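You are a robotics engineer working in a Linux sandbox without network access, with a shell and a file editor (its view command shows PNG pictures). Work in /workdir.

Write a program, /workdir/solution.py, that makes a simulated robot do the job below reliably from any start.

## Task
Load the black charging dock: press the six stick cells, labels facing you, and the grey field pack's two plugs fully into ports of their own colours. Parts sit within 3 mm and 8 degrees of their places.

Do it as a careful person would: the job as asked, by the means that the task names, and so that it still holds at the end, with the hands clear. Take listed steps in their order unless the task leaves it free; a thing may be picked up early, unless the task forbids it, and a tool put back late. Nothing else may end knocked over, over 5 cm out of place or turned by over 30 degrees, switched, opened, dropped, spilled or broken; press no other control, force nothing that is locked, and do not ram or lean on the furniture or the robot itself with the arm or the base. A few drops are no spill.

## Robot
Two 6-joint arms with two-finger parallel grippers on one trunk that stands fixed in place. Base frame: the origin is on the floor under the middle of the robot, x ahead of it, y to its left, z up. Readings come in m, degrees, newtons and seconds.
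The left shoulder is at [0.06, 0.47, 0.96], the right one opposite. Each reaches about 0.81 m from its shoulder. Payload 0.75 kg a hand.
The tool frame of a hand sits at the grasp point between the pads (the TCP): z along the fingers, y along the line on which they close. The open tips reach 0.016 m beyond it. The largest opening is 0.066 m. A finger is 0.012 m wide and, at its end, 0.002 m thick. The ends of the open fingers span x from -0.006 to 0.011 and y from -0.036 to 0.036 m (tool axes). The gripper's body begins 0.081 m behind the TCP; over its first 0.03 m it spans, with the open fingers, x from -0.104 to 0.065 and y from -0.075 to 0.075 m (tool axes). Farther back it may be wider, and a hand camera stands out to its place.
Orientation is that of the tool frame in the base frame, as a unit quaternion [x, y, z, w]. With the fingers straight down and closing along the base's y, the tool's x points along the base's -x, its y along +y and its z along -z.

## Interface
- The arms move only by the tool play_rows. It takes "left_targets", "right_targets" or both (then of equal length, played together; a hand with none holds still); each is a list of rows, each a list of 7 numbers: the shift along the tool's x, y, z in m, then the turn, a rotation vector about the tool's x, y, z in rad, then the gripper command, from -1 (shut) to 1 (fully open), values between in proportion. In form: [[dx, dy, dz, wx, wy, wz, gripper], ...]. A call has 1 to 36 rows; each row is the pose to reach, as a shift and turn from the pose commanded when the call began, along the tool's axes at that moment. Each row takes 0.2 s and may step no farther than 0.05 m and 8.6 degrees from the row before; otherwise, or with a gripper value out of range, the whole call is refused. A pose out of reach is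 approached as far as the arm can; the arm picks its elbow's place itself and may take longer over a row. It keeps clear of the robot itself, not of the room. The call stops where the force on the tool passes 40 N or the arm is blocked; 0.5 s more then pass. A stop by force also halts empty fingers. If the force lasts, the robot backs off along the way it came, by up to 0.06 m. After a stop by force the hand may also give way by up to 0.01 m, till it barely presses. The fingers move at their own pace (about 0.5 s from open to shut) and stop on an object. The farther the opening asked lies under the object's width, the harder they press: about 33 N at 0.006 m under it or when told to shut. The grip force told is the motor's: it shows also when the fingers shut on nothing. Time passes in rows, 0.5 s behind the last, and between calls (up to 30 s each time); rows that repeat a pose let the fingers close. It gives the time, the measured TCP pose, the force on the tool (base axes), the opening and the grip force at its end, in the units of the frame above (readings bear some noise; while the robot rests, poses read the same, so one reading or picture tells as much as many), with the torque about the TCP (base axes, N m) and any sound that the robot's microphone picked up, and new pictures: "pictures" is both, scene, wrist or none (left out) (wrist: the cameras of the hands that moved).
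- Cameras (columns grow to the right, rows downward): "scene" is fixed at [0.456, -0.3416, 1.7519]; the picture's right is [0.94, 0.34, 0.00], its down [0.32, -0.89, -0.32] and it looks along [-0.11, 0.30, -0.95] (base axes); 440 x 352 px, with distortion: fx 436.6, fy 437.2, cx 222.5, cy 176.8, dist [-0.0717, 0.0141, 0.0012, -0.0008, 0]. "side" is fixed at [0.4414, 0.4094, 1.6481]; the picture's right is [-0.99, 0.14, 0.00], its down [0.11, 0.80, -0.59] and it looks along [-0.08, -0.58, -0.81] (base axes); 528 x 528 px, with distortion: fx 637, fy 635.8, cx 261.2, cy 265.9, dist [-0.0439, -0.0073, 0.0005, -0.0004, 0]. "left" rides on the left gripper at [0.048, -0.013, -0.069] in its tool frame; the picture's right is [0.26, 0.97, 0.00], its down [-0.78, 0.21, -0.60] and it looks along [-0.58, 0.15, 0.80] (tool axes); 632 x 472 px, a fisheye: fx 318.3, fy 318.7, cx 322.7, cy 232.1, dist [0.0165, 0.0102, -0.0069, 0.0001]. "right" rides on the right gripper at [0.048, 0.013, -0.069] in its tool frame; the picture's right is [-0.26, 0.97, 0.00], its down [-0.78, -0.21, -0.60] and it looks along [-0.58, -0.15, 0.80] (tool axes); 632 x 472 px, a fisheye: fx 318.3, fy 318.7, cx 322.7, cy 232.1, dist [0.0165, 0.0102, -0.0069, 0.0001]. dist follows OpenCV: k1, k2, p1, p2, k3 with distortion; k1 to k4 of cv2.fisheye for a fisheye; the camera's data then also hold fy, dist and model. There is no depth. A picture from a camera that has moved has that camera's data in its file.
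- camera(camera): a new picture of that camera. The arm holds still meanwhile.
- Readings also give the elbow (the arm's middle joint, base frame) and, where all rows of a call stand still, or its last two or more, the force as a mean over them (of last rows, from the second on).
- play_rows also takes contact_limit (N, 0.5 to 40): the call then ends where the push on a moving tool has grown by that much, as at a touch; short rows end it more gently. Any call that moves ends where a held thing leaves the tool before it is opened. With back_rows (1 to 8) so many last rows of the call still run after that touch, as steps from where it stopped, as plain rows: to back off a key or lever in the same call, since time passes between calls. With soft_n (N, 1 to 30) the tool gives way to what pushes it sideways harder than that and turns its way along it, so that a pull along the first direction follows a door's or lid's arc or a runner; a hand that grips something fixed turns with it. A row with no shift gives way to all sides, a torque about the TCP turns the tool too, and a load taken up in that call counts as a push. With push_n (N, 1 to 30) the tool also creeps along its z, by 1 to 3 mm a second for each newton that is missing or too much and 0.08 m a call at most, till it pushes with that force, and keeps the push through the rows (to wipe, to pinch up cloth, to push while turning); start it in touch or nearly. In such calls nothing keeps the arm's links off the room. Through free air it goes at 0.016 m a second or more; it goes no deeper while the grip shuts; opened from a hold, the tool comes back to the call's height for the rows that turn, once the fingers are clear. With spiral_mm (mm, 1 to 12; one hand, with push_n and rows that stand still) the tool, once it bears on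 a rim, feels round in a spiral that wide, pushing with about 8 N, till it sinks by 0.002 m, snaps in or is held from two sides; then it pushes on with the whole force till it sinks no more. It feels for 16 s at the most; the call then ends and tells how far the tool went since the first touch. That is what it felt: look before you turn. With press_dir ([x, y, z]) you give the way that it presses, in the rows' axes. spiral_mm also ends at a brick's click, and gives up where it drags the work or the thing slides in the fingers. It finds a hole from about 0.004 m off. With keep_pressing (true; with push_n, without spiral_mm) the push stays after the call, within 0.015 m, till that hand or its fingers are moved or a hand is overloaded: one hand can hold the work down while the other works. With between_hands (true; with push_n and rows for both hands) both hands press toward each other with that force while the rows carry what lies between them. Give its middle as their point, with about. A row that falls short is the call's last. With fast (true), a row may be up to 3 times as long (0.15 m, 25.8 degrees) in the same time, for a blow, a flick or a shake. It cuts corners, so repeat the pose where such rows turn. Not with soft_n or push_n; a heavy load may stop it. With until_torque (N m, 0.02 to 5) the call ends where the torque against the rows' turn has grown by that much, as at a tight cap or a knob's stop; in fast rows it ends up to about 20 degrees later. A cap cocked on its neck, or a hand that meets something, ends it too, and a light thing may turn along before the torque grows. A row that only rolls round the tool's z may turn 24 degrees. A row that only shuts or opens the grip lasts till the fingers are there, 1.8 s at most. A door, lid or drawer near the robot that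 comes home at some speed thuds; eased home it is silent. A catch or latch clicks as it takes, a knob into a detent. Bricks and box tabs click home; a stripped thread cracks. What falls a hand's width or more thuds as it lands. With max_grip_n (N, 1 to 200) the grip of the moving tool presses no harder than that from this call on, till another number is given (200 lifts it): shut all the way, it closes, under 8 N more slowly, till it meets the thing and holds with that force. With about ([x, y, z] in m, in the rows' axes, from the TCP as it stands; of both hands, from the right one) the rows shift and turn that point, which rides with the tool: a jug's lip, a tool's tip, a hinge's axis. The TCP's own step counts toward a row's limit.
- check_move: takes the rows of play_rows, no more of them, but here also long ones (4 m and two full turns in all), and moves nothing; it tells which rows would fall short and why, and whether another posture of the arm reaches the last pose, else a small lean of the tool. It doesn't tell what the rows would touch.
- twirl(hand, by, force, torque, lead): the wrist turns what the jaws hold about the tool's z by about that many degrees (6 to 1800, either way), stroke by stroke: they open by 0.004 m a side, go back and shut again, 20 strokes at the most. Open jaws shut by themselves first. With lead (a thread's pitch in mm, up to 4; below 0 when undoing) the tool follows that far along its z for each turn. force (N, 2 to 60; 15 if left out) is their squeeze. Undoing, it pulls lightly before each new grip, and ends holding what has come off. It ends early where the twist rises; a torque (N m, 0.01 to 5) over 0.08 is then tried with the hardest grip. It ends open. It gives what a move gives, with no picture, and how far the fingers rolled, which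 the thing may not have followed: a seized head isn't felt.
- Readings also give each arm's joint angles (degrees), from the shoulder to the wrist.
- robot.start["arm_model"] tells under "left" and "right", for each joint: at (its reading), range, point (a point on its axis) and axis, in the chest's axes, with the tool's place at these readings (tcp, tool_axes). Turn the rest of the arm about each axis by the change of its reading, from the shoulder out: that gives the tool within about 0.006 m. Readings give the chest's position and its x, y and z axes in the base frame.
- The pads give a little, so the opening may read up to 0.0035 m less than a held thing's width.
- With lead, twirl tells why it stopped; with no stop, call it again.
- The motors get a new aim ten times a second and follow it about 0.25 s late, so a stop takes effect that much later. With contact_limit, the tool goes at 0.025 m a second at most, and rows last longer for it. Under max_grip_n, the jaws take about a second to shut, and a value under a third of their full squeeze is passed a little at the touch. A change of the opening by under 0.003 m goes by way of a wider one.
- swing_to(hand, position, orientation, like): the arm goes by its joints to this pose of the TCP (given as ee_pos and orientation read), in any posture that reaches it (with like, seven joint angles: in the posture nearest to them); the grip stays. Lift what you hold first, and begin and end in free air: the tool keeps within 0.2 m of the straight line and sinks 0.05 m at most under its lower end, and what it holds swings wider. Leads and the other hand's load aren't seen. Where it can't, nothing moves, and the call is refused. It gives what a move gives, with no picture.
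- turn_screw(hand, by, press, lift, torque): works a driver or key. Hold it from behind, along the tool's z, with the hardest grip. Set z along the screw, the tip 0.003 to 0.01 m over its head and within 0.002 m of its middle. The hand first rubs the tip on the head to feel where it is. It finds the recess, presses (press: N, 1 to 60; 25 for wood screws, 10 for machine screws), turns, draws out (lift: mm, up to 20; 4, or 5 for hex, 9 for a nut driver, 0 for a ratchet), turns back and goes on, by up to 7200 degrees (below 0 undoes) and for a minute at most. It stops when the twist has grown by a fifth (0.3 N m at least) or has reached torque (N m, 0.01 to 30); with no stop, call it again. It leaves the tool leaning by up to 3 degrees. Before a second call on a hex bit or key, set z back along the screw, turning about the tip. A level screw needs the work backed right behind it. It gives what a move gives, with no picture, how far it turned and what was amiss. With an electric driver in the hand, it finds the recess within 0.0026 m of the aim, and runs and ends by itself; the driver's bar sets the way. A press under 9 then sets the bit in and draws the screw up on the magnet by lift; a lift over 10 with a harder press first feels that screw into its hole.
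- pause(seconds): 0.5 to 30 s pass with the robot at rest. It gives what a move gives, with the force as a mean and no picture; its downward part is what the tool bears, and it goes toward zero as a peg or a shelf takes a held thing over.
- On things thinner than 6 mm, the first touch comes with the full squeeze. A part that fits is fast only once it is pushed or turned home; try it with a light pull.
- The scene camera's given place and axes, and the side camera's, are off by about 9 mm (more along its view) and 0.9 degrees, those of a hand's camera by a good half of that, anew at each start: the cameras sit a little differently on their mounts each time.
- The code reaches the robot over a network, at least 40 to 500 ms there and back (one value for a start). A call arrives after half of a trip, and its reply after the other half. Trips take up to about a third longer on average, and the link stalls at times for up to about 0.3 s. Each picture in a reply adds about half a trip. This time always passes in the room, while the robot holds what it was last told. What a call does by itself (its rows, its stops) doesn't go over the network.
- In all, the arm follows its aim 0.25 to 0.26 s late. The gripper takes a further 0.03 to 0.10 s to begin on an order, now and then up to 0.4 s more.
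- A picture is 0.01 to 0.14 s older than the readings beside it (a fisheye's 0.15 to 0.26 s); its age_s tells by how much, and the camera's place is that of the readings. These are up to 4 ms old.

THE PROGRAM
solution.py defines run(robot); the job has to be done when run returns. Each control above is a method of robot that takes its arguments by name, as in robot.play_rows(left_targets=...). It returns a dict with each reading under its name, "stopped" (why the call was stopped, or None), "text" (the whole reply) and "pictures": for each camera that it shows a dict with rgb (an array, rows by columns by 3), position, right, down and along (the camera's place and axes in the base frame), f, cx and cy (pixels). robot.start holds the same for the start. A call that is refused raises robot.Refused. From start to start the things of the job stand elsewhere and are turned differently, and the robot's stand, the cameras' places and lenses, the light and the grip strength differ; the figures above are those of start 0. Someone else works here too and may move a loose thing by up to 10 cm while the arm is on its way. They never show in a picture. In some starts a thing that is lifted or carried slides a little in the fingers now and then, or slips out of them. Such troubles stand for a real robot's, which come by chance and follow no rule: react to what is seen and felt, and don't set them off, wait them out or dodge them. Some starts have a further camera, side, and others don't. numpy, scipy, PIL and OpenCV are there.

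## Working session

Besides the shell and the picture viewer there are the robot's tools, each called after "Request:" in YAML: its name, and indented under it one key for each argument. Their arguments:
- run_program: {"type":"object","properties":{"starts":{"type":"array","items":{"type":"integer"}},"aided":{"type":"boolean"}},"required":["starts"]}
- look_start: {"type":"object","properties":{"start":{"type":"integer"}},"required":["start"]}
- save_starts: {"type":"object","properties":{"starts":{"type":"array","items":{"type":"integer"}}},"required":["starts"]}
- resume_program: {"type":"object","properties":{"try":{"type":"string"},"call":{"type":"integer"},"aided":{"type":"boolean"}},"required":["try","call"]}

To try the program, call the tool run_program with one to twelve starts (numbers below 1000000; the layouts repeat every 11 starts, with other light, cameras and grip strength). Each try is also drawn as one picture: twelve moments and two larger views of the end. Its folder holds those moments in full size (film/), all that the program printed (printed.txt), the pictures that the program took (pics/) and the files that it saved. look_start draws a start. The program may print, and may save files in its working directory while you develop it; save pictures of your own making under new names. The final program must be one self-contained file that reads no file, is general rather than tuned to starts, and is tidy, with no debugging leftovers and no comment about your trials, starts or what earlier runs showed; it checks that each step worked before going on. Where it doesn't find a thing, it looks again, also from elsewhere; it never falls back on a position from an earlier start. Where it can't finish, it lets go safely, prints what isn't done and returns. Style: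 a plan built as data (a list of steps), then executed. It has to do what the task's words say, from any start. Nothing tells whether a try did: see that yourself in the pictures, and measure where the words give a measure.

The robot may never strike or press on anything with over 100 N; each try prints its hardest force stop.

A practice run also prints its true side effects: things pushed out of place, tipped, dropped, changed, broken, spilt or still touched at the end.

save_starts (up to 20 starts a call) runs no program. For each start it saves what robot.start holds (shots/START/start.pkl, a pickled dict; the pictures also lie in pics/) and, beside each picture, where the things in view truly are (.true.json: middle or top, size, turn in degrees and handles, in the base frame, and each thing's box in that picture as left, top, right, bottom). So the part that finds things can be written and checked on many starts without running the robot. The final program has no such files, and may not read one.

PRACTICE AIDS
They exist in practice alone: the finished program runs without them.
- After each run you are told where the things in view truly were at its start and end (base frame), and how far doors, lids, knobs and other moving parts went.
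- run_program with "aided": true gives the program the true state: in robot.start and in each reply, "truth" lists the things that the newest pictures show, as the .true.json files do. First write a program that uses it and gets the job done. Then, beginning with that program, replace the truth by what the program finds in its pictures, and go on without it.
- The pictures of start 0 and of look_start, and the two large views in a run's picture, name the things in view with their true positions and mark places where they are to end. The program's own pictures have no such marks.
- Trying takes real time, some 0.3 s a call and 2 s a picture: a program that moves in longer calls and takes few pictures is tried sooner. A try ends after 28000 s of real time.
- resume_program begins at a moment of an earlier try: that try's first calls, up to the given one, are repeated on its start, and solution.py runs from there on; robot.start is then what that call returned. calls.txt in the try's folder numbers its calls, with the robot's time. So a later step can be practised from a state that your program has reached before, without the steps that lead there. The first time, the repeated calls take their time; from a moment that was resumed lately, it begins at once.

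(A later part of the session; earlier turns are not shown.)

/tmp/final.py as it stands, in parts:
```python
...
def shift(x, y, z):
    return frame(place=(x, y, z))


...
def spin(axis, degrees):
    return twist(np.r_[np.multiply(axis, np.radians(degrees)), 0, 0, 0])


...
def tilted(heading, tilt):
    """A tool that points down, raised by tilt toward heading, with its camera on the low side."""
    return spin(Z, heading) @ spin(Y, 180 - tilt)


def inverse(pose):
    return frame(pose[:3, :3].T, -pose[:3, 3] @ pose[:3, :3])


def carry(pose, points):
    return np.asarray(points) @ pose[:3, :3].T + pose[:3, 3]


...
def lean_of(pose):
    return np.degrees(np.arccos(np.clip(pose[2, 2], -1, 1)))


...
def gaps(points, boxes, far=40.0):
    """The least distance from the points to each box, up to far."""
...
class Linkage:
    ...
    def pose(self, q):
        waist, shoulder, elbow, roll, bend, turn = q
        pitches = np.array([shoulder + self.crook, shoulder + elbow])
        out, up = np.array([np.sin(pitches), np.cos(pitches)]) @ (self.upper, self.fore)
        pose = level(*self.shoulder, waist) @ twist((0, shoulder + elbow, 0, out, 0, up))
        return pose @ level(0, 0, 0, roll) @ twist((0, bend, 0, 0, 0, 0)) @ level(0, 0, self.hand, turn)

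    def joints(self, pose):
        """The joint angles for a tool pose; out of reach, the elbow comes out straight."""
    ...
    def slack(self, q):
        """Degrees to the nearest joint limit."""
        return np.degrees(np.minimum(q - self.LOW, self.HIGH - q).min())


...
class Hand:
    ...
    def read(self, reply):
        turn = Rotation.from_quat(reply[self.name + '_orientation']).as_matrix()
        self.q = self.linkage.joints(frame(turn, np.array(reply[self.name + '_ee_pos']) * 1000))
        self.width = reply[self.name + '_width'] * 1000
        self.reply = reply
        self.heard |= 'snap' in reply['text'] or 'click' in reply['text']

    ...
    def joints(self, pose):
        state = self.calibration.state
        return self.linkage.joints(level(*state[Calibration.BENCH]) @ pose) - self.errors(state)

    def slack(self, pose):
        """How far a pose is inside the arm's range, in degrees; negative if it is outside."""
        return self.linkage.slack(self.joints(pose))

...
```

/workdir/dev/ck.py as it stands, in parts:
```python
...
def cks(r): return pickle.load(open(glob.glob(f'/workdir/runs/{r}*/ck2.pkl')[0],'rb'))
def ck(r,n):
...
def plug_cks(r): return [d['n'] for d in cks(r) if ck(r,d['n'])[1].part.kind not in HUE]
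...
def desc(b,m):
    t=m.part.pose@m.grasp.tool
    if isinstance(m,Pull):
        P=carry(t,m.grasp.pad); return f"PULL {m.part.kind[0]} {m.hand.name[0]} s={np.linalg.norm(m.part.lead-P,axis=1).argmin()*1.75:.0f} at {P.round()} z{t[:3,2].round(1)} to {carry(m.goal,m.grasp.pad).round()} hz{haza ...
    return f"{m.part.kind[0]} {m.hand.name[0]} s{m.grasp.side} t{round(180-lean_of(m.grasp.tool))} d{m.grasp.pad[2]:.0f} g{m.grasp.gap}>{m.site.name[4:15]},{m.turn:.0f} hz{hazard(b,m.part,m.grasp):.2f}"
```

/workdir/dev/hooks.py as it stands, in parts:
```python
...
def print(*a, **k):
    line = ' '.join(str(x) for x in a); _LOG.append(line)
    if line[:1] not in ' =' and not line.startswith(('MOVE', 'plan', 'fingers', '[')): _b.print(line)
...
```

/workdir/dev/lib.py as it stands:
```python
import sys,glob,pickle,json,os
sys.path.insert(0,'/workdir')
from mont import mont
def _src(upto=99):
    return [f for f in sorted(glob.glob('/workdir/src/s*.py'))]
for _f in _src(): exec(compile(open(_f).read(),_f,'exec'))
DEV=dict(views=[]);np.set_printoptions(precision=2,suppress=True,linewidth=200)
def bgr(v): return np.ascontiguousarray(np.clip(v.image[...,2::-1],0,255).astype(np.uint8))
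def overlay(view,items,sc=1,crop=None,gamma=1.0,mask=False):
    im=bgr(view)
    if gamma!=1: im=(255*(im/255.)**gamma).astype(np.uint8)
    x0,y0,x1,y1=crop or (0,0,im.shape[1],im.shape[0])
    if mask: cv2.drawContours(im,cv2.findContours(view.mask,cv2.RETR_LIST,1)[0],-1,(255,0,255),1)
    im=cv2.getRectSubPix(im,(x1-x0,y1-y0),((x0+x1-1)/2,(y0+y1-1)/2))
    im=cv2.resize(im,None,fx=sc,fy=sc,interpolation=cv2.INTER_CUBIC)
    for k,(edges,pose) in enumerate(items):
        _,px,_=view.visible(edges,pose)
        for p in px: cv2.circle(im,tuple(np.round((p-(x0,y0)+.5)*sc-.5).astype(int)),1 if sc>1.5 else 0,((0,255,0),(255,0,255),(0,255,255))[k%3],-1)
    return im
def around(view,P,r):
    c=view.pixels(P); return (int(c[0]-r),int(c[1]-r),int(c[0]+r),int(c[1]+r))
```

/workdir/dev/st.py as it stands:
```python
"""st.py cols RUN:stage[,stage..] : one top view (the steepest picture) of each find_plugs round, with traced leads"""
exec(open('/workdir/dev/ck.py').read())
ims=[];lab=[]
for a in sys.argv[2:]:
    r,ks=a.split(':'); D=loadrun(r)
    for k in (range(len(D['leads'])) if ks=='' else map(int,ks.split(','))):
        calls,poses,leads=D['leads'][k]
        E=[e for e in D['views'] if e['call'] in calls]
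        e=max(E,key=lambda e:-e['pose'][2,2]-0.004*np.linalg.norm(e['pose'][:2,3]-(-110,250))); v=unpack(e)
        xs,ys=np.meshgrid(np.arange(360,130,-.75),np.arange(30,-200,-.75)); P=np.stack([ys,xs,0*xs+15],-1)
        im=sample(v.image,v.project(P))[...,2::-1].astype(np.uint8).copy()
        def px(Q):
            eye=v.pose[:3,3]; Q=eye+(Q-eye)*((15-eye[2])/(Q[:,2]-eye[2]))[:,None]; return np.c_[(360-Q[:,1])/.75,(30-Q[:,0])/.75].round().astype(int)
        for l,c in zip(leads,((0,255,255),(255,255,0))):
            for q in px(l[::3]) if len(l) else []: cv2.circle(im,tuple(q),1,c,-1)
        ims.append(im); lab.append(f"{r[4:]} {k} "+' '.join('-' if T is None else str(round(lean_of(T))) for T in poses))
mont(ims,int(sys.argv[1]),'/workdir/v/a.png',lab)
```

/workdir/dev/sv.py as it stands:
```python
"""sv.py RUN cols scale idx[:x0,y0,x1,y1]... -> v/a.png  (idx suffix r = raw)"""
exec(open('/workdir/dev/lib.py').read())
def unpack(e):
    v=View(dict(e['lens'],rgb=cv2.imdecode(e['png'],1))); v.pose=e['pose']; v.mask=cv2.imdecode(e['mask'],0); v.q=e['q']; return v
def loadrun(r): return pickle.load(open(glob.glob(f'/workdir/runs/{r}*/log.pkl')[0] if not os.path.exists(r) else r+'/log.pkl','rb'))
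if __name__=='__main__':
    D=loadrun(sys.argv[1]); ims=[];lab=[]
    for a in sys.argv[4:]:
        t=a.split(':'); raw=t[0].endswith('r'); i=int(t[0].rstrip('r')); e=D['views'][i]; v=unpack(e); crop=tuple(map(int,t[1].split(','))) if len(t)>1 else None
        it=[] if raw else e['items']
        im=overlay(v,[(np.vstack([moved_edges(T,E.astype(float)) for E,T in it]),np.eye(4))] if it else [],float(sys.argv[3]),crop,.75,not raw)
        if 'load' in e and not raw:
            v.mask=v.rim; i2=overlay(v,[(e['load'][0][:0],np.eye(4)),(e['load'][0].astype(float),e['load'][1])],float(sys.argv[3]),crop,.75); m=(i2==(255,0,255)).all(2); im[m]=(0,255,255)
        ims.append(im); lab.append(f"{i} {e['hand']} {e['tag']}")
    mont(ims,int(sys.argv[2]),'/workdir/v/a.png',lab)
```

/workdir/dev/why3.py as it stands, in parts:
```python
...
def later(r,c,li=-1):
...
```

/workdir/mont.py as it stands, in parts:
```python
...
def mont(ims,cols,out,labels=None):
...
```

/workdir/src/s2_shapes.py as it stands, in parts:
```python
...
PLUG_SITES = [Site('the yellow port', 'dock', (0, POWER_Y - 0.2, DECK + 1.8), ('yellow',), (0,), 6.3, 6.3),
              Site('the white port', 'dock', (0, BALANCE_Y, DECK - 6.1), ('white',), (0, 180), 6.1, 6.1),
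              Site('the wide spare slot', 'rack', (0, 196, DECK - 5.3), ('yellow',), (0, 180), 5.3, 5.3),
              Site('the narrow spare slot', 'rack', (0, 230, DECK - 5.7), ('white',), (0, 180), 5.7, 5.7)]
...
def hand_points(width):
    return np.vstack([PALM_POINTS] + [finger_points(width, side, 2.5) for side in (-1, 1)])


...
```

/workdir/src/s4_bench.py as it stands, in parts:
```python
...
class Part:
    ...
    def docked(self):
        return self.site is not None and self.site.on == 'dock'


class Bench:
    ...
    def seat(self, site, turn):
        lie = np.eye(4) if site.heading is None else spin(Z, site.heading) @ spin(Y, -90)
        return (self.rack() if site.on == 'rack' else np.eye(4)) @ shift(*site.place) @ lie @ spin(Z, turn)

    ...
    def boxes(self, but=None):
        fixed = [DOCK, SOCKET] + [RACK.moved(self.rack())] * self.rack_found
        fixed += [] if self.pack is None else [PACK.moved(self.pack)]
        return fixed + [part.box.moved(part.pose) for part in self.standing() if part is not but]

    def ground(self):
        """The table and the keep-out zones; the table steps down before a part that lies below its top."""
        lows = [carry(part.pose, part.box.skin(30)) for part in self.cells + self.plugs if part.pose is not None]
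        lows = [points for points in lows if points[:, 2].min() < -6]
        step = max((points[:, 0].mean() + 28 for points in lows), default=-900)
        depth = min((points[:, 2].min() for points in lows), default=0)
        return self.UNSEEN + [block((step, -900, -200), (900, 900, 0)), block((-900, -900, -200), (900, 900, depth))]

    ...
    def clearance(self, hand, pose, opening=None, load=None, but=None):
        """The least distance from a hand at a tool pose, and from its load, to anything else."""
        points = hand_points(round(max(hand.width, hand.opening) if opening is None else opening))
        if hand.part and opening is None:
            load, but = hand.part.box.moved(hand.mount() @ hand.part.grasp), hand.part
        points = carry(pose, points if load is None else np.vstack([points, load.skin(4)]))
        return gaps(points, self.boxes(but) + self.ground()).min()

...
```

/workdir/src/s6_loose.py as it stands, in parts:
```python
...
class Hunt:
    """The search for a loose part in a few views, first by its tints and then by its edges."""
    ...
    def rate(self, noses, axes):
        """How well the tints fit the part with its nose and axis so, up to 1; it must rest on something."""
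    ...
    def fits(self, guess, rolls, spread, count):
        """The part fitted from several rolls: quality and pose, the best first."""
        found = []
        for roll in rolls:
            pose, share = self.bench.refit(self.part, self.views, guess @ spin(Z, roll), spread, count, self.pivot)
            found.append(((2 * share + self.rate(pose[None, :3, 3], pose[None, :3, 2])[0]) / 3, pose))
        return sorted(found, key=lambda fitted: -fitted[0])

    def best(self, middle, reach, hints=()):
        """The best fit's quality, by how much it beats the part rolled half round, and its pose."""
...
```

View /workdir/v/a.png

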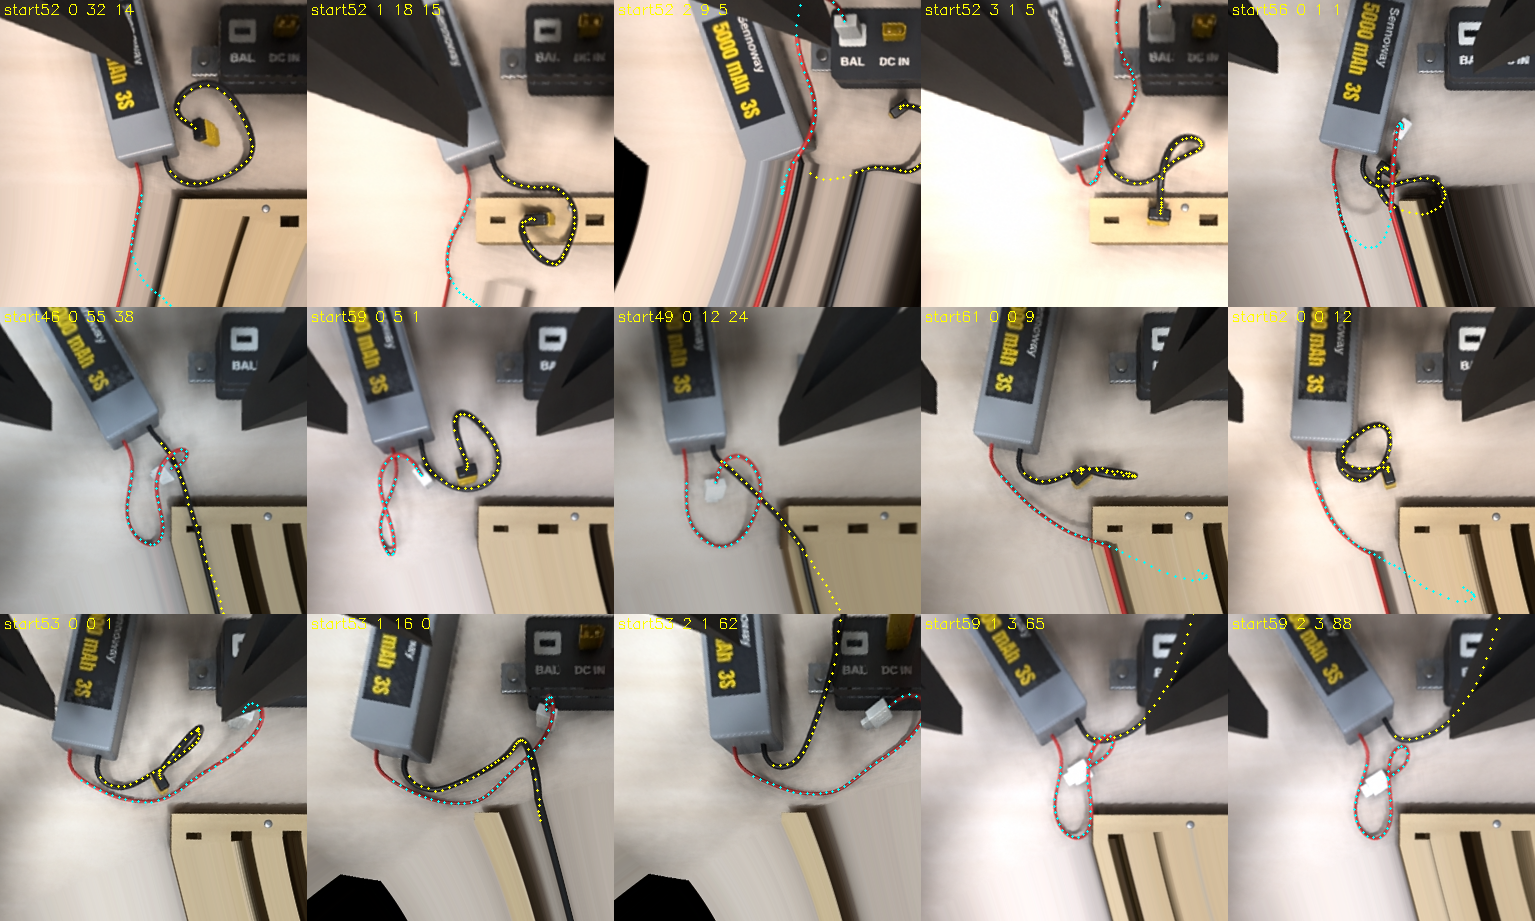

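```bash
cd /workdir; cat > /tmp/h.py <<'E'
exec(open('/workdir/dev/ck.py').read())
def nh(T): return round(np.degrees(np.arctan2(-T[1,2],-T[0,2])))
for r in sys.argv[1:]:
    for n in plug_cks(r):
        b,m=ck(r,n); p=m.part
        if lean_of(p.pose)>35 and p.kind=='white':
            s=desc(b,m)
            if isinstance(m,Move) and m.site.on=='table' and m.site.heading is not None: s+=f' plan heading {m.site.heading}'
            print(r[4:],n,p.pose[:3,3].round(),'lean',round(lean_of(p.pose)),'nose',nh(p.pose),'roll',round(np.degrees(np.arcsin(abs(p.pose[2,1])))),s[:75])
E
python3 /tmp/h.py 017_start46 017_start47 017_start49 017_start53 017_start54 018_start55 018_start56 018_start58 018_start59 016_start33; grep -n -B7 -A3 "passed its limit" runs/018_start59/dev.txt | cut -c1-170
```

```text
start46 388 [-95. 244.   3.] lean 56 nose 102 roll 30 PULL w l s=14 at [-89. 214.  24.] z[ 0.1 -0.2 -1. ] to [-151.  300.   35.] 
start47 450 [-113.  319.    6.] lean 89 nose 153 roll 79 PULL w l s=28 at [-71. 299.  19.] z[ 0.1 -0.8 -0.6] to [-123.  325.   35.] 
start47 491 [-151.  326.    1.] lean 65 nose 160 roll 14 w l s180 t55 d10 g10>narrow spar,180 hz0.06
start47 583 [-136.  267.    6.] lean 90 nose -124 roll 88 w l s90 t50 d10 g10>narrow spar,180 hz0.35
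start49 530 [-111.  285.    3.] lean 49 nose 135 roll 39 PULL w l s=21 at [-89. 261.  32.] z[ 0.3 -0.4 -0.9] to [-169.  332.   37.] 
start49 585 [-135.  336.    3.] lean 73 nose 148 roll 22 w r s180 t62 d15 g10>narrow spar,180 hz0.82
start53 481 [-47. 172.   4.] lean 62 nose 113 roll 62 PULL w l s=49 at [-59. 135.  16.] z[ 0.4 -0.3 -0.9] to [-176.  298.   35.] 
start53 537 [-148.  271.   12.] lean 111 nose 74 roll 9 w l s0 t90 d15 g10>table,180 hz1.09 plan heading -90
start53 565 [-139.  262.    6.] lean 96 nose 53 roll 2 PULL w l s=52 at [-161.  248.   25.] z[-0.1 -0.2 -1. ] to [-166.  314.   35
start53 597 [-151.  296.    1.] lean 71 nose 12 roll 2 w l s0 t55 d10 g10>white port,0 hz0.42
start53 633 [-149.  316.    3.] lean 75 nose 86 roll 18 w r s0 t45 d15 g10>white port,0 hz1.28
start54 494 [-121.  311.    2.] lean 78 nose 151 roll 1 w l s0 t90 d15 g10>table,180 hz0.00 plan heading -90
start54 530 [-178.  310.    5.] lean 91 nose -125 roll 11 w l s0 t55 d15 g10>white port,0 hz0.00
start55 501 [-58. 226.  12.] lean 89 nose -7 roll 82 w l s90 t62 d15 g10>narrow spar,180 hz0.01
start56 462 [-151.  330.    4.] lean 91 nose 37 roll 4 w l s180 t55 d15 g10>white port,180 hz0.00
start58 527 [-96. 231.   3.] lean 56 nose -178 roll 44 PULL w l s=60 at [-77. 254.  27.] z[ 0.5 -0.  -0.9] to [-128.  343.   35.] 
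start58 576 [-117.  259.    3.] lean 93 nose -65 roll 1 w l s180 t62 d15 g10>narrow spar,180 hz0.94
start58 730 [-145.  217.   40.] lean 147 nose 2 roll 1 w l s180 t110 d15 g10>table,0 hz1.11 plan heading -135
start58 767 [-157.  203.   16.] lean 125 nose -53 roll 19 w l s0 t110 d15 g6>table,180 hz0.02 plan heading -135
start58 812 [-158.  328.    2.] lean 88 nose 147 roll 1 w l s180 t90 d15 g10>table,0 hz0.00 plan heading -90
start58 862 [-160.  319.    8.] lean 103 nose -103 roll 1 w l s180 t110 d15 g6>table,0 hz0.93 plan heading -135
start58 911 [-168.  317.    4.] lean 90 nose -125 roll 7 w l s180 t62 d15 g10>narrow spar,180 hz0.89
start59 465 [-91. 252.   2.] lean 65 nose 116 roll 11 w l s180 t55 d10 g10>white port,180 hz0.67
start59 488 [-102.  260.    3.] lean 88 nose 123 roll 4 w l s0 t90 d15 g10>table,180 hz0.95 plan heading -90
start59 522 [-95. 263.   4.] lean 90 nose 116 roll 7 w l s180 t110 d15 g10>table,0 hz0.86 plan heading -90
start59 558 [-167.  331.    1.] lean 67 nose -144 roll 6 w l s0 t55 d10 g10>white port,0 hz0.47
start33 514 [-48. 235.   1.] lean 54 nose 54 roll 1 PULL w l s=38 at [-84. 210.  36.] z[ 0.5 -0.2 -0.9] to [-170.  296.   40.] 
start33 578 [-123.  274.    1.] lean 70 nose 40 roll 2 w l s0 t55 d15 g10>white port,0 hz0.00
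331-==  white plug the table call 488 left side 0 tilt 90 15.0 10 hazard 0.95 t 1233.1
332-  [v101 c491] left lock True 76/80 [-0.02  0.03 -0.09][-0.16 -0.14  0.38]
333-    confirm 0.73 [-0.01 -0.02  0.05  1.6   0.21  0.46]
334-  [v102 c493] left lock True 70/76 [-0.01  0.   -0.13][-0.61 -0.07  0.36]
335-    confirm 0.59 [-0.01 -0.05  0.06  1.85  0.12  0.74]
336-    grasp error [-0.97 -1.29 -2.91]
337-    grasp error [-0.48 -0.06 -1.22]
338:  !! c502 play_rows stopped in row 1 (left hand): the force on the tool passed its limit at 40 N (the readings are from after the stop); the commanded pose is now the
339-    width 0.0
340-Setback: the fingers missed the white plug.
341-  [v103 c509] left lock True 127/143 [-0.05  0.05 -0.04][ 0.19  0.42 -0.42]
```

```bash
cd /workdir; grep "\[v1\(19\|2[0-5]\) " runs/018_start58/dev.txt | cut -c1-60; python3 dev/sv.py 018_start58 4 1.4 117:150,0,490,330 118:150,0,490,330 120:150,0,490,330 122:150,0,490,330 123:150,0,490,330 125:150,0,490,330 179:150,0,490,330 180:150,0,490,330
```

```text
  [v119 c592] left lock True 79/99 [-0.27  0.12 -0.03][ 0.22
  [v120 c594] left lock False 52/105 [-0.07 -0.1   0.15][ 0.
  [v121 c622] left lock False 62/109 [ 0.02 -0.05  0.14][ 0.
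  [v122 c650] left lock False 56/108 [ 0.04 -0.05  0.11][ 0.
  [v123 c678] left lock False 60/111 [-0.   -0.03  0.09][ 0.
  [v124 c680] left lock True 156/176 [-0.02 -0.01 -0.03][ 0.
  [v125 c682] left lock True 84/106 [-0.18 -0.08  0.09][ 0.1
```

View /workdir/v/a.png

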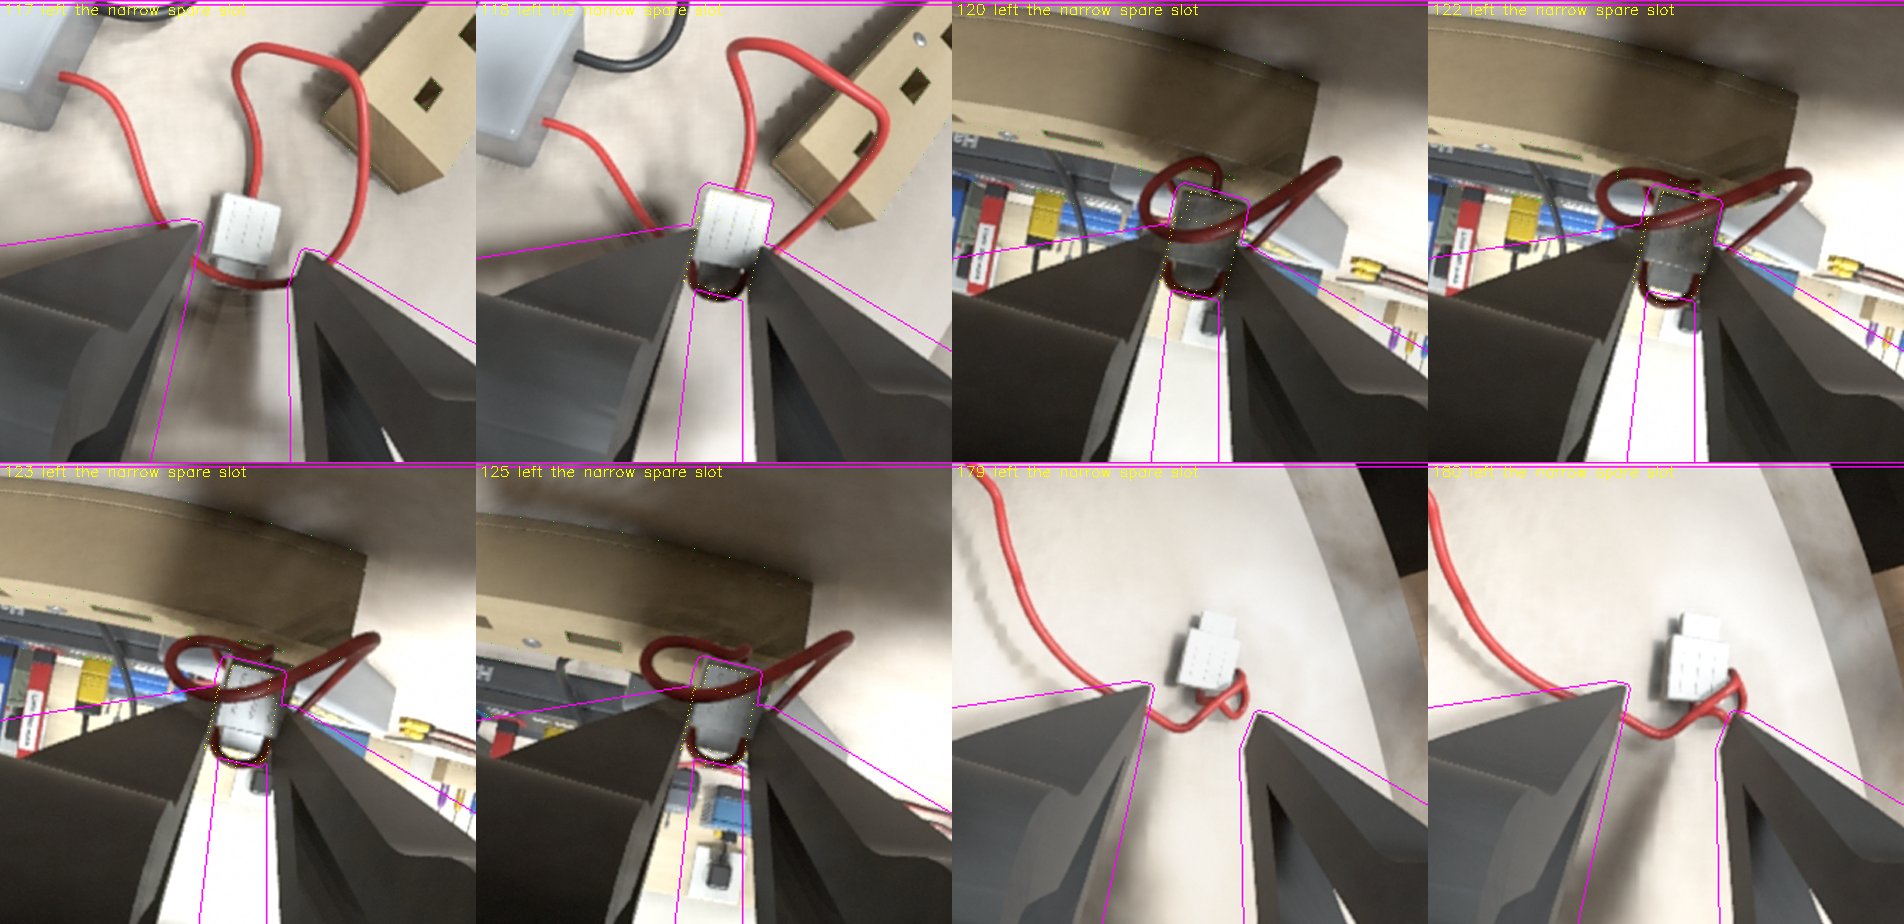

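```bash
cd /workdir; cat > dev/hu.py <<'E'
"""hu.py RUN:round ... : rerun the white hunt on a round's views, with the end-for-end rival"""
exec(open('/workdir/dev/ck.py').read())
_p=print
def print(*a,**k):
    if not(a and str(a[0]).startswith('    ')): _p(*a,**k)
def round_of(r,k,D=None,which=1):
    D=D or loadrun(r); calls,poses,leads=D['leads'][k]
    C=cks(r); n=min([d['n'] for d in C if d['n']>=max(calls)] or [C[-1]['n']]); b,m=ck(r,n)
    p=b.plugs[which]; p.pose=poses[which]; p.site=None
    if p.pose is None or b.plugs[which].docked(): return b,p,[]
    E=[e for e in D['views'] if e['call'] in calls]; mid=carry(p.pose,(0,0,11))
    V=[]
    for e in E:
        v=unpack(e); sight=(v.pose@inverse(e['mount'])@spin(Y,-12))[:3,2]
        d=mid-v.pose[:3,3]
        if np.linalg.norm(d-sight*(d@sight))<22: V.append(v)
    return b,p,V
if __name__=='__main__':
  for a in sys.argv[1:]:
    r,ks=a.split(':'); D=loadrun(r)
    for k in (range(len(D['leads'])) if ks=='' else map(int,ks.split(','))):
        b,p,V=round_of(r,k,D)
        if not V or p.pose[2,3]>12 and abs(p.pose[0,3])<5: continue
        h=Hunt(b,p,V); out=[]
        for T in (p.pose,p.pose@shift(0,0,28.6)@spin(Y,180)):
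            q,T2=h.fits(T,(0,),(0.17,0.17,0.2,1.5,1.5,1.3),3)[0]; rt=h.rate(T2[None,:3,3],T2[None,:3,2])[0]
            out.append(f'q {q:.2f} edges {(3*q-rt)/2:.2f} tints {rt:.2f} lean {lean_of(T2):.0f}')
        print(r[4:],k,len(V),' | '.join(out),flush=True)
E
time python3 dev/hu.py 018_start58: 018_start59: 018_start55: 017_start53: 017_start47:
```

```text
start58 0 4 q 0.74 edges 0.70 tints 0.83 lean 1 | q 0.48 edges 0.53 tints 0.37 lean 179
start58 1 4 q 0.71 edges 0.72 tints 0.70 lean 12 | q 0.47 edges 0.56 tints 0.30 lean 170
start58 2 4 q 0.68 edges 0.69 tints 0.67 lean 56 | q 0.46 edges 0.53 tints 0.31 lean 124
start58 3 1 q 0.48 edges 0.61 tints 0.22 lean 66 | q 0.44 edges 0.59 tints 0.12 lean 98
start58 4 8 q 0.55 edges 0.65 tints 0.34 lean 147 | q 0.48 edges 0.58 tints 0.28 lean 35
start58 5 4 q 0.74 edges 0.77 tints 0.68 lean 137 | q 0.58 edges 0.66 tints 0.41 lean 45
start58 6 4 q 0.69 edges 0.66 tints 0.75 lean 88 | q 0.50 edges 0.49 tints 0.52 lean 94
start58 7 8 q 0.55 edges 0.55 tints 0.56 lean 103 | q 0.43 edges 0.44 tints 0.40 lean 80
start58 8 8 q 0.57 edges 0.56 tints 0.57 lean 90 | q 0.46 edges 0.47 tints 0.44 lean 92
start59 0 4 q 0.71 edges 0.70 tints 0.74 lean 1 | q 0.43 edges 0.48 tints 0.33 lean 179
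start59 1 4 q 0.77 edges 0.73 tints 0.83 lean 65 | q 0.49 edges 0.50 tints 0.48 lean 116
start59 2 4 q 0.68 edges 0.62 tints 0.82 lean 89 | q 0.44 edges 0.46 tints 0.42 lean 82
start59 3 4 q 0.74 edges 0.71 tints 0.80 lean 89 | q 0.52 edges 0.53 tints 0.50 lean 92
start59 4 4 q 0.76 edges 0.74 tints 0.79 lean 67 | q 0.49 edges 0.56 tints 0.37 lean 114
start55 0 4 q 0.63 edges 0.63 tints 0.62 lean 2 | q 0.40 edges 0.47 tints 0.26 lean 176
start55 1 4 q 0.64 edges 0.60 tints 0.73 lean 12 | q 0.41 edges 0.46 tints 0.32 lean 168
start55 2 4 q 0.71 edges 0.67 tints 0.79 lean 33 | q 0.40 edges 0.48 tints 0.24 lean 147
start55 3 4 q 0.69 edges 0.69 tints 0.69 lean 89 | q 0.41 edges 0.48 tints 0.27 lean 90
start55 4 8 q 0.57 edges 0.64 tints 0.44 lean 21 | q 0.37 edges 0.52 tints 0.08 lean 160
start53 0 4 q 0.73 edges 0.73 tints 0.73 lean 1 | q 0.49 edges 0.56 tints 0.35 lean 178
start53 1 4 q 0.72 edges 0.72 tints 0.71 lean 0 | q 0.47 edges 0.54 tints 0.33 lean 179
start53 2 4 q 0.74 edges 0.77 tints 0.68 lean 62 | q 0.54 edges 0.63 tints 0.35 lean 118
start53 3 4 q 0.72 edges 0.74 tints 0.69 lean 111 | q 0.54 edges 0.61 tints 0.41 lean 70
start53 4 4 q 0.76 edges 0.74 tints 0.79 lean 97 | q 0.57 edges 0.60 tints 0.50 lean 85
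start53 5 4 q 0.77 edges 0.70 tints 0.92 lean 71 | q 0.57 edges 0.53 tints 0.65 lean 110
start53 6 2 q 0.71 edges 0.68 tints 0.77 lean 73 | q 0.54 edges 0.57 tints 0.48 lean 108
start47 0 4 q 0.70 edges 0.65 tints 0.80 lean 2 | q 0.47 edges 0.50 tints 0.42 lean 177
start47 1 4 q 0.70 edges 0.64 tints 0.83 lean 6 | q 0.43 edges 0.47 tints 0.34 lean 173
start47 3 2 q 0.62 edges 0.53 tints 0.80 lean 70 | q 0.43 edges 0.40 tints 0.50 lean 119
start47 4 4 q 0.62 edges 0.60 tints 0.66 lean 90 | q 0.41 edges 0.44 tints 0.34 lean 89
start47 5 4 q 0.64 edges 0.71 tints 0.50 lean 19 | q 0.38 edges 0.54 tints 0.06 lean 161
real	0m47.936s
user	0m46.254s
sys	0m0.867s
```

```bash
cd /workdir; cat > /tmp/h.py <<'E'
exec(open('/workdir/dev/hu.py').read().split("\nif __name__")[0]); print=_p
r='018_start58'; D=loadrun(r); b,p,_=round_of(r,3,D); calls=D['leads'][3][0]
V=[unpack(e) for e in D['views'] if e['call'] in calls][2:]
h=Hunt(b,p,V); mid=carry(p.pose,(0,0,11)); print(len(V),mid)
for T in (p.pose,p.pose@shift(0,0,28.6)@spin(Y,180)):
    q,T2=h.fits(T,(0,),(0.17,0.17,0.2,1.5,1.5,1.3),3)[0]; rt=h.rate(T2[None,:3,3],T2[None,:3,2])[0]
    print(f'q {q:.2f} edges {(3*q-rt)/2:.2f} tints {rt:.2f} lean {lean_of(T2):.0f}',T2[:3,3],T2[:3,2])
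q,m,T=h.best(mid,36); print(q,T[:3,3],T[:3,2])
ims=[overlay(v,[(p.edges,inverse(v.pose)@T2)],3,around(v,carry(inverse(v.pose),mid),50)) for v in V]
mont(ims,4,'/workdir/v/a.png',['']*len(ims))
E
python3 /tmp/h.py; grep -A60 "white plug pull call 527" runs/018_start58/dev.txt | grep "axes\|fit \[\|study" | cut -c1-150
```

```text
8 [-121.73  268.77    2.79]
q 0.53 edges 0.56 tints 0.47 lean 94 [-116.97  258.85    3.43] [-0.43  0.9  -0.06]
q 0.67 edges 0.68 tints 0.64 lean 89 [-129.2   284.51    2.41] [ 0.43 -0.9   0.02]
    axes [0.91 0.89 0.75 0.7  0.64] [-119.35  261.35    4.43] [ 0.61 -0.79 -0.07]
    fit [0.67, 0.67, 0.46, 0.45]
0.6673005183609505 [-129.19  284.49    2.4 ] [ 0.43 -0.9   0.02]
    axes [0.77 0.74 0.7  0.67 0.6 ] [-120.81  283.94    2.07] [0.57 0.57 0.59]
    fit [0.4, 0.46, 0.51, 0.45, 0.39, 0.02]
    study white plug 0.51 0.0 (array([-119.66,  263.38,    4.54]), 80, -99)
    axes [0.71 0.65 0.61 0.6  0.49] [-123.92  284.1     3.59] [0.3  0.63 0.72]
    fit [0.43, 0.42, 0.48, 0.44, 0.43, -0.0, 0.42]
    study white plug 0.56 0.0 (array([-117.33,  258.92,    3.46]), 92, 113)
    axes [0.77 0.72 0.66 0.62 0.6 ] [-121.06  286.11    8.33] [0.01 1.   0.04]
    fit [0.48, 0.43, 0.46, 0.37, 0.41, 0.02, 0.52]
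    study white plug 0.52 0.0 (array([-117.06,  258.83,    3.44]), 93, -66)
```

View /workdir/v/a.png

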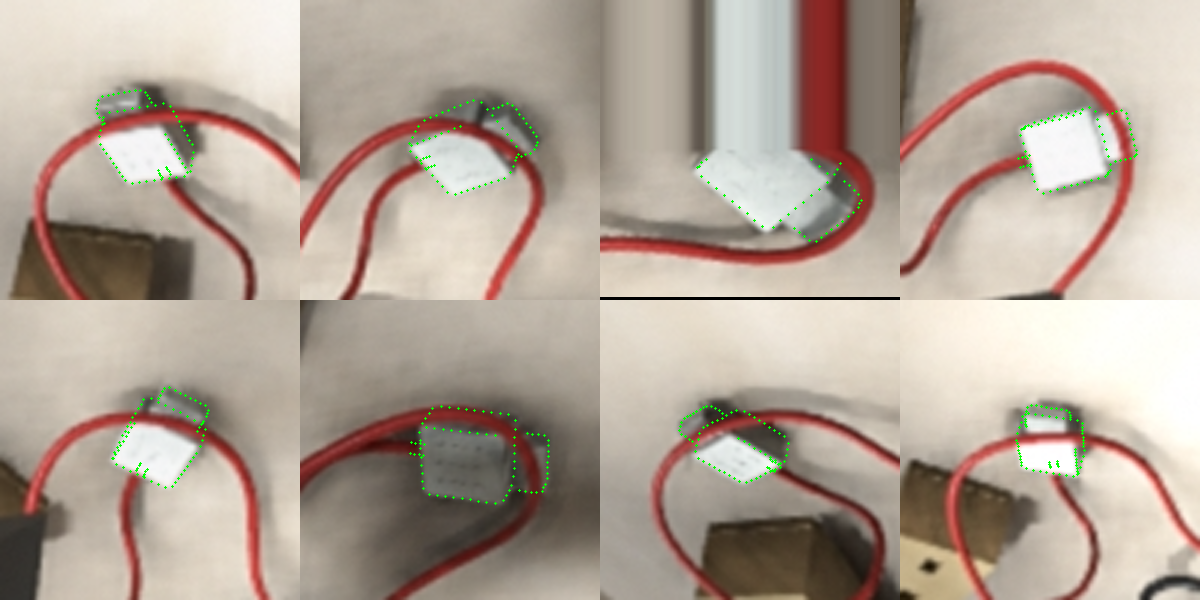

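```bash
cd /workdir; cat > /tmp/h.py <<'E'
exec(open('/workdir/dev/why3.py').read().split("\nif __name__")[0])
for r,c in (('018_start55',501),('018_start58',576),('017_start54',530)):
    b,m=ck(r,c); p=b.plugs[1]; site=PLUG_SITES[1]
    for d in (10,15):
      out=[]
      for t in (35,40,45,50,55,62):
        tool=b.seat(site,0)@shift(0,0,17)@tilted(0,t)@shift(-3.2,0,-d)
        out.append((t,[round(min(h.slack(x) for x in (tool,tool@shift(0,0,-70),shift(0,0,30)@tool))) for h in b.hands],round(b.clearance(b.hands[0],tool,18.6,but=p),1)))
      print(r[4:],d,out)
    for side in (90,270):
      out=[]
      for t in (30,40,50,55):
        tool=b.seat(site,0)@shift(0,0,17)@tilted(side,t)@shift(-3.2,0,-10)
        out.append((t,[round(min(h.slack(x) for x in (tool,tool@shift(0,0,-70),shift(0,0,30)@tool))) for h in b.hands],round(b.clearance(b.hands[0],tool,11.6,but=p),1)))
      print('  side',side,out)
b=later('018_start55',501); p=b.plugs[1]
for t in (45,50,55):
  for d in (10,15):
    tool=p.pose@shift(0,0,17)@tilted(180,t)@shift(-3.2,0,-d); pts=carry(tool,hand_points(25))
    print(t,d,gaps(pts,b.boxes(p)+b.ground()).round(1)[[2,-2]],pts[pts[:,2].argmin()].round())
E
python3 /tmp/h.py | sed 's/np.float64//g'
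```

```text
start55 10 [(35, [-5, -5], (0.5)), (40, [-5, -5], (0.6)), (45, [-5, 7], (1.1)), (50, [5, 11], (1.5)), (55, [8, 12], (1.9)), (62, [10, 13], (2.9))]
start55 15 [(35, [-5, -5], (2.3)), (40, [-5, -5], (2.6)), (45, [-5, 8], (2.6)), (50, [6, 12], (3.3)), (55, [9, 13], (4.1)), (62, [10, 14], (4.7))]
  side 90 [(30, [-5, -5], (-3.3)), (40, [-5, -7], (-3.3)), (50, [-5, -11], (-3.3)), (55, [2, -13], (-4.2))]
  side 270 [(30, [-5, -5], (3.2)), (40, [-8, -5], (3.0)), (50, [-13, 5], (-1.0)), (55, [-15, 8], (-8.5))]
start58 10 [(35, [-5, -6], (0.2)), (40, [11, -6], (0.2)), (45, [15, -6], (1.0)), (50, [17, -6], (1.2)), (55, [18, -6], (2.2)), (62, [18, -7], (3.0))]
start58 15 [(35, [-5, -6], (1.9)), (40, [12, -6], (2.2)), (45, [16, -6], (2.5)), (50, [17, -6], (3.5)), (55, [18, -6], (4.3)), (62, [19, -7], (4.8))]
  side 90 [(30, [-5, -6], (-3.0)), (40, [-5, -7], (-3.2)), (50, [6, -12], (-3.3)), (55, [8, -14], (-4.2))]
  side 270 [(30, [-5, -6], (3.2)), (40, [-10, -6], (3.0)), (50, [-14, -6], (-1.1)), (55, [-16, -6], (-8.7))]
start54 10 [(35, [-5, -6], (0.3)), (40, [-5, -6], (0.3)), (45, [-5, 0], (1.3)), (50, [5, 9], (1.3)), (55, [8, 11], (2.3)), (62, [10, 12], (3.1))]
start54 15 [(35, [-5, -6], (2.2)), (40, [-5, -6], (2.3)), (45, [-5, 4], (2.6)), (50, [7, 10], (3.6)), (55, [9, 12], (4.3)), (62, [11, 13], (4.6))]
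  side 90 [(30, [-5, -6], (-2.8)), (40, [-5, -9], (-2.9)), (50, [-5, -14], (-3.2)), (55, [2, -16], (-4.2))]
  side 270 [(30, [-5, -6], (3.2)), (40, [-8, -6], (3.0)), (50, [-12, -6], (-1.1)), (55, [-14, 5], (-8.7))]
45 10 [5.3 3.5] [-222.  185.    3.]
45 15 [7.4 5.5] [-227.  185.    5.]
50 10 [ 5.7 -3.5] [-219.  185.   -4.]
50 15 [ 7.3 -1.9] [-224.  185.   -2.]
55 10 [  6.  -10.2] [-215.  185.  -10.]
55 15 [ 7.2 -9. ] [-220.  185.   -9.]
```

```bash
cd /workdir; cat > /tmp/h.py <<'E'
exec(open('/workdir/dev/why3.py').read().split("\nif __name__")[0])
np.set_printoptions(precision=0)
for r,c in (('018_start55',501),('017_start54',530)):
    b,m=ck(r,c); p=b.plugs[1]; site=PLUG_SITES[1]
    for t in (45,50,55,62):
        tool=b.seat(site,0)@shift(0,0,17)@tilted(0,t)@shift(-3.2,0,-10)
        print(r[4:],t,'L',*[np.degrees(b.hands[1].joints(x))[1:5] for x in (tool,tool@shift(0,0,-70),shift(0,0,30)@tool)],'R',np.degrees(b.hands[0].joints(tool))[1:5])
for r in sorted(glob.glob('runs/01[4678]_*/ck2.pkl')):
    r=r.split('/')[1]; s=int(r[9:])
    if s%11 in (0,10,3):
        b,m=ck(r,cks(r)[-1]['n']); o=[]
        for site in PLUG_SITES[:2]:
          for t in (50,55):
            tool=b.seat(site,0)@shift(0,0,17)@tilted(0,t)@shift(-3.2,0,-10)
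            o.append([round(min(h.slack(x) for x in (tool,tool@shift(0,0,-70),shift(0,0,30)@tool))) for h in b.hands])
        print(r,s%11,b.calibration.state[:3],o)
E
python3 /tmp/h.py | sed 's/np.float64//g'
```

```text
start55 45 L [59. 32. 36. 62.] [47. 47. 38. 63.] [60. 25. 34. 67.] R [ 70.  12. -37.  72.]
start55 50 L [56. 40. 44. 57.] [45. 54. 46. 58.] [55. 36. 42. 60.] R [ 62.  30. -45.  62.]
start55 55 L [55. 46. 52. 53.] [44. 60. 54. 56.] [53. 44. 49. 56.] R [ 59.  38. -53.  57.]
start55 62 L [54. 52. 64. 51.] [43. 66. 66. 54.] [52. 50. 61. 52.] R [ 57.  45. -65.  54.]
start54 45 L [62. 27. 36. 66.] [48. 44. 38. 66.] [64. 17. 34. 72.] R [ 70.  12. -36.  71.]
start54 50 L [58. 37. 44. 60.] [46. 52. 46. 61.] [57. 33. 42. 63.] R [ 62.  31. -44.  61.]
start54 55 L [56. 43. 52. 56.] [45. 58. 54. 58.] [55. 40. 50. 59.] R [ 59.  39. -53.  57.]
start54 62 L [55. 50. 64. 53.] [45. 64. 66. 57.] [53. 48. 61. 55.] R [ 57.  46. -65.  53.]
014_start25 3 [ 582. -213.  871.] [[23, -5], [24, -5], [17, -5], [18, -5]]
014_start32 10 [ 572. -175.  869.] [[15, -6], [17, -6], [5, 9], [8, 11]]
016_start33 0 [ 571. -172.  869.] [[15, -5], [17, -5], [5, 11], [8, 12]]
016_start36 3 [ 581. -213.  871.] [[23, -6], [24, -6], [17, -6], [18, -6]]
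016_start43 10 [ 573. -176.  867.] [[15, -6], [17, -6], [5, 9], [8, 11]]
017_start47 3 [ 582. -213.  871.] [[23, -6], [24, -6], [17, -6], [18, -6]]
017_start54 10 [ 573. -175.  868.] [[15, -6], [17, -6], [5, 9], [8, 11]]
018_start55 0 [ 571. -172.  870.] [[15, -5], [16, -5], [5, 11], [8, 12]]
018_start58 3 [ 582. -212.  871.] [[23, -6], [24, -6], [17, -6], [18, -6]]
```

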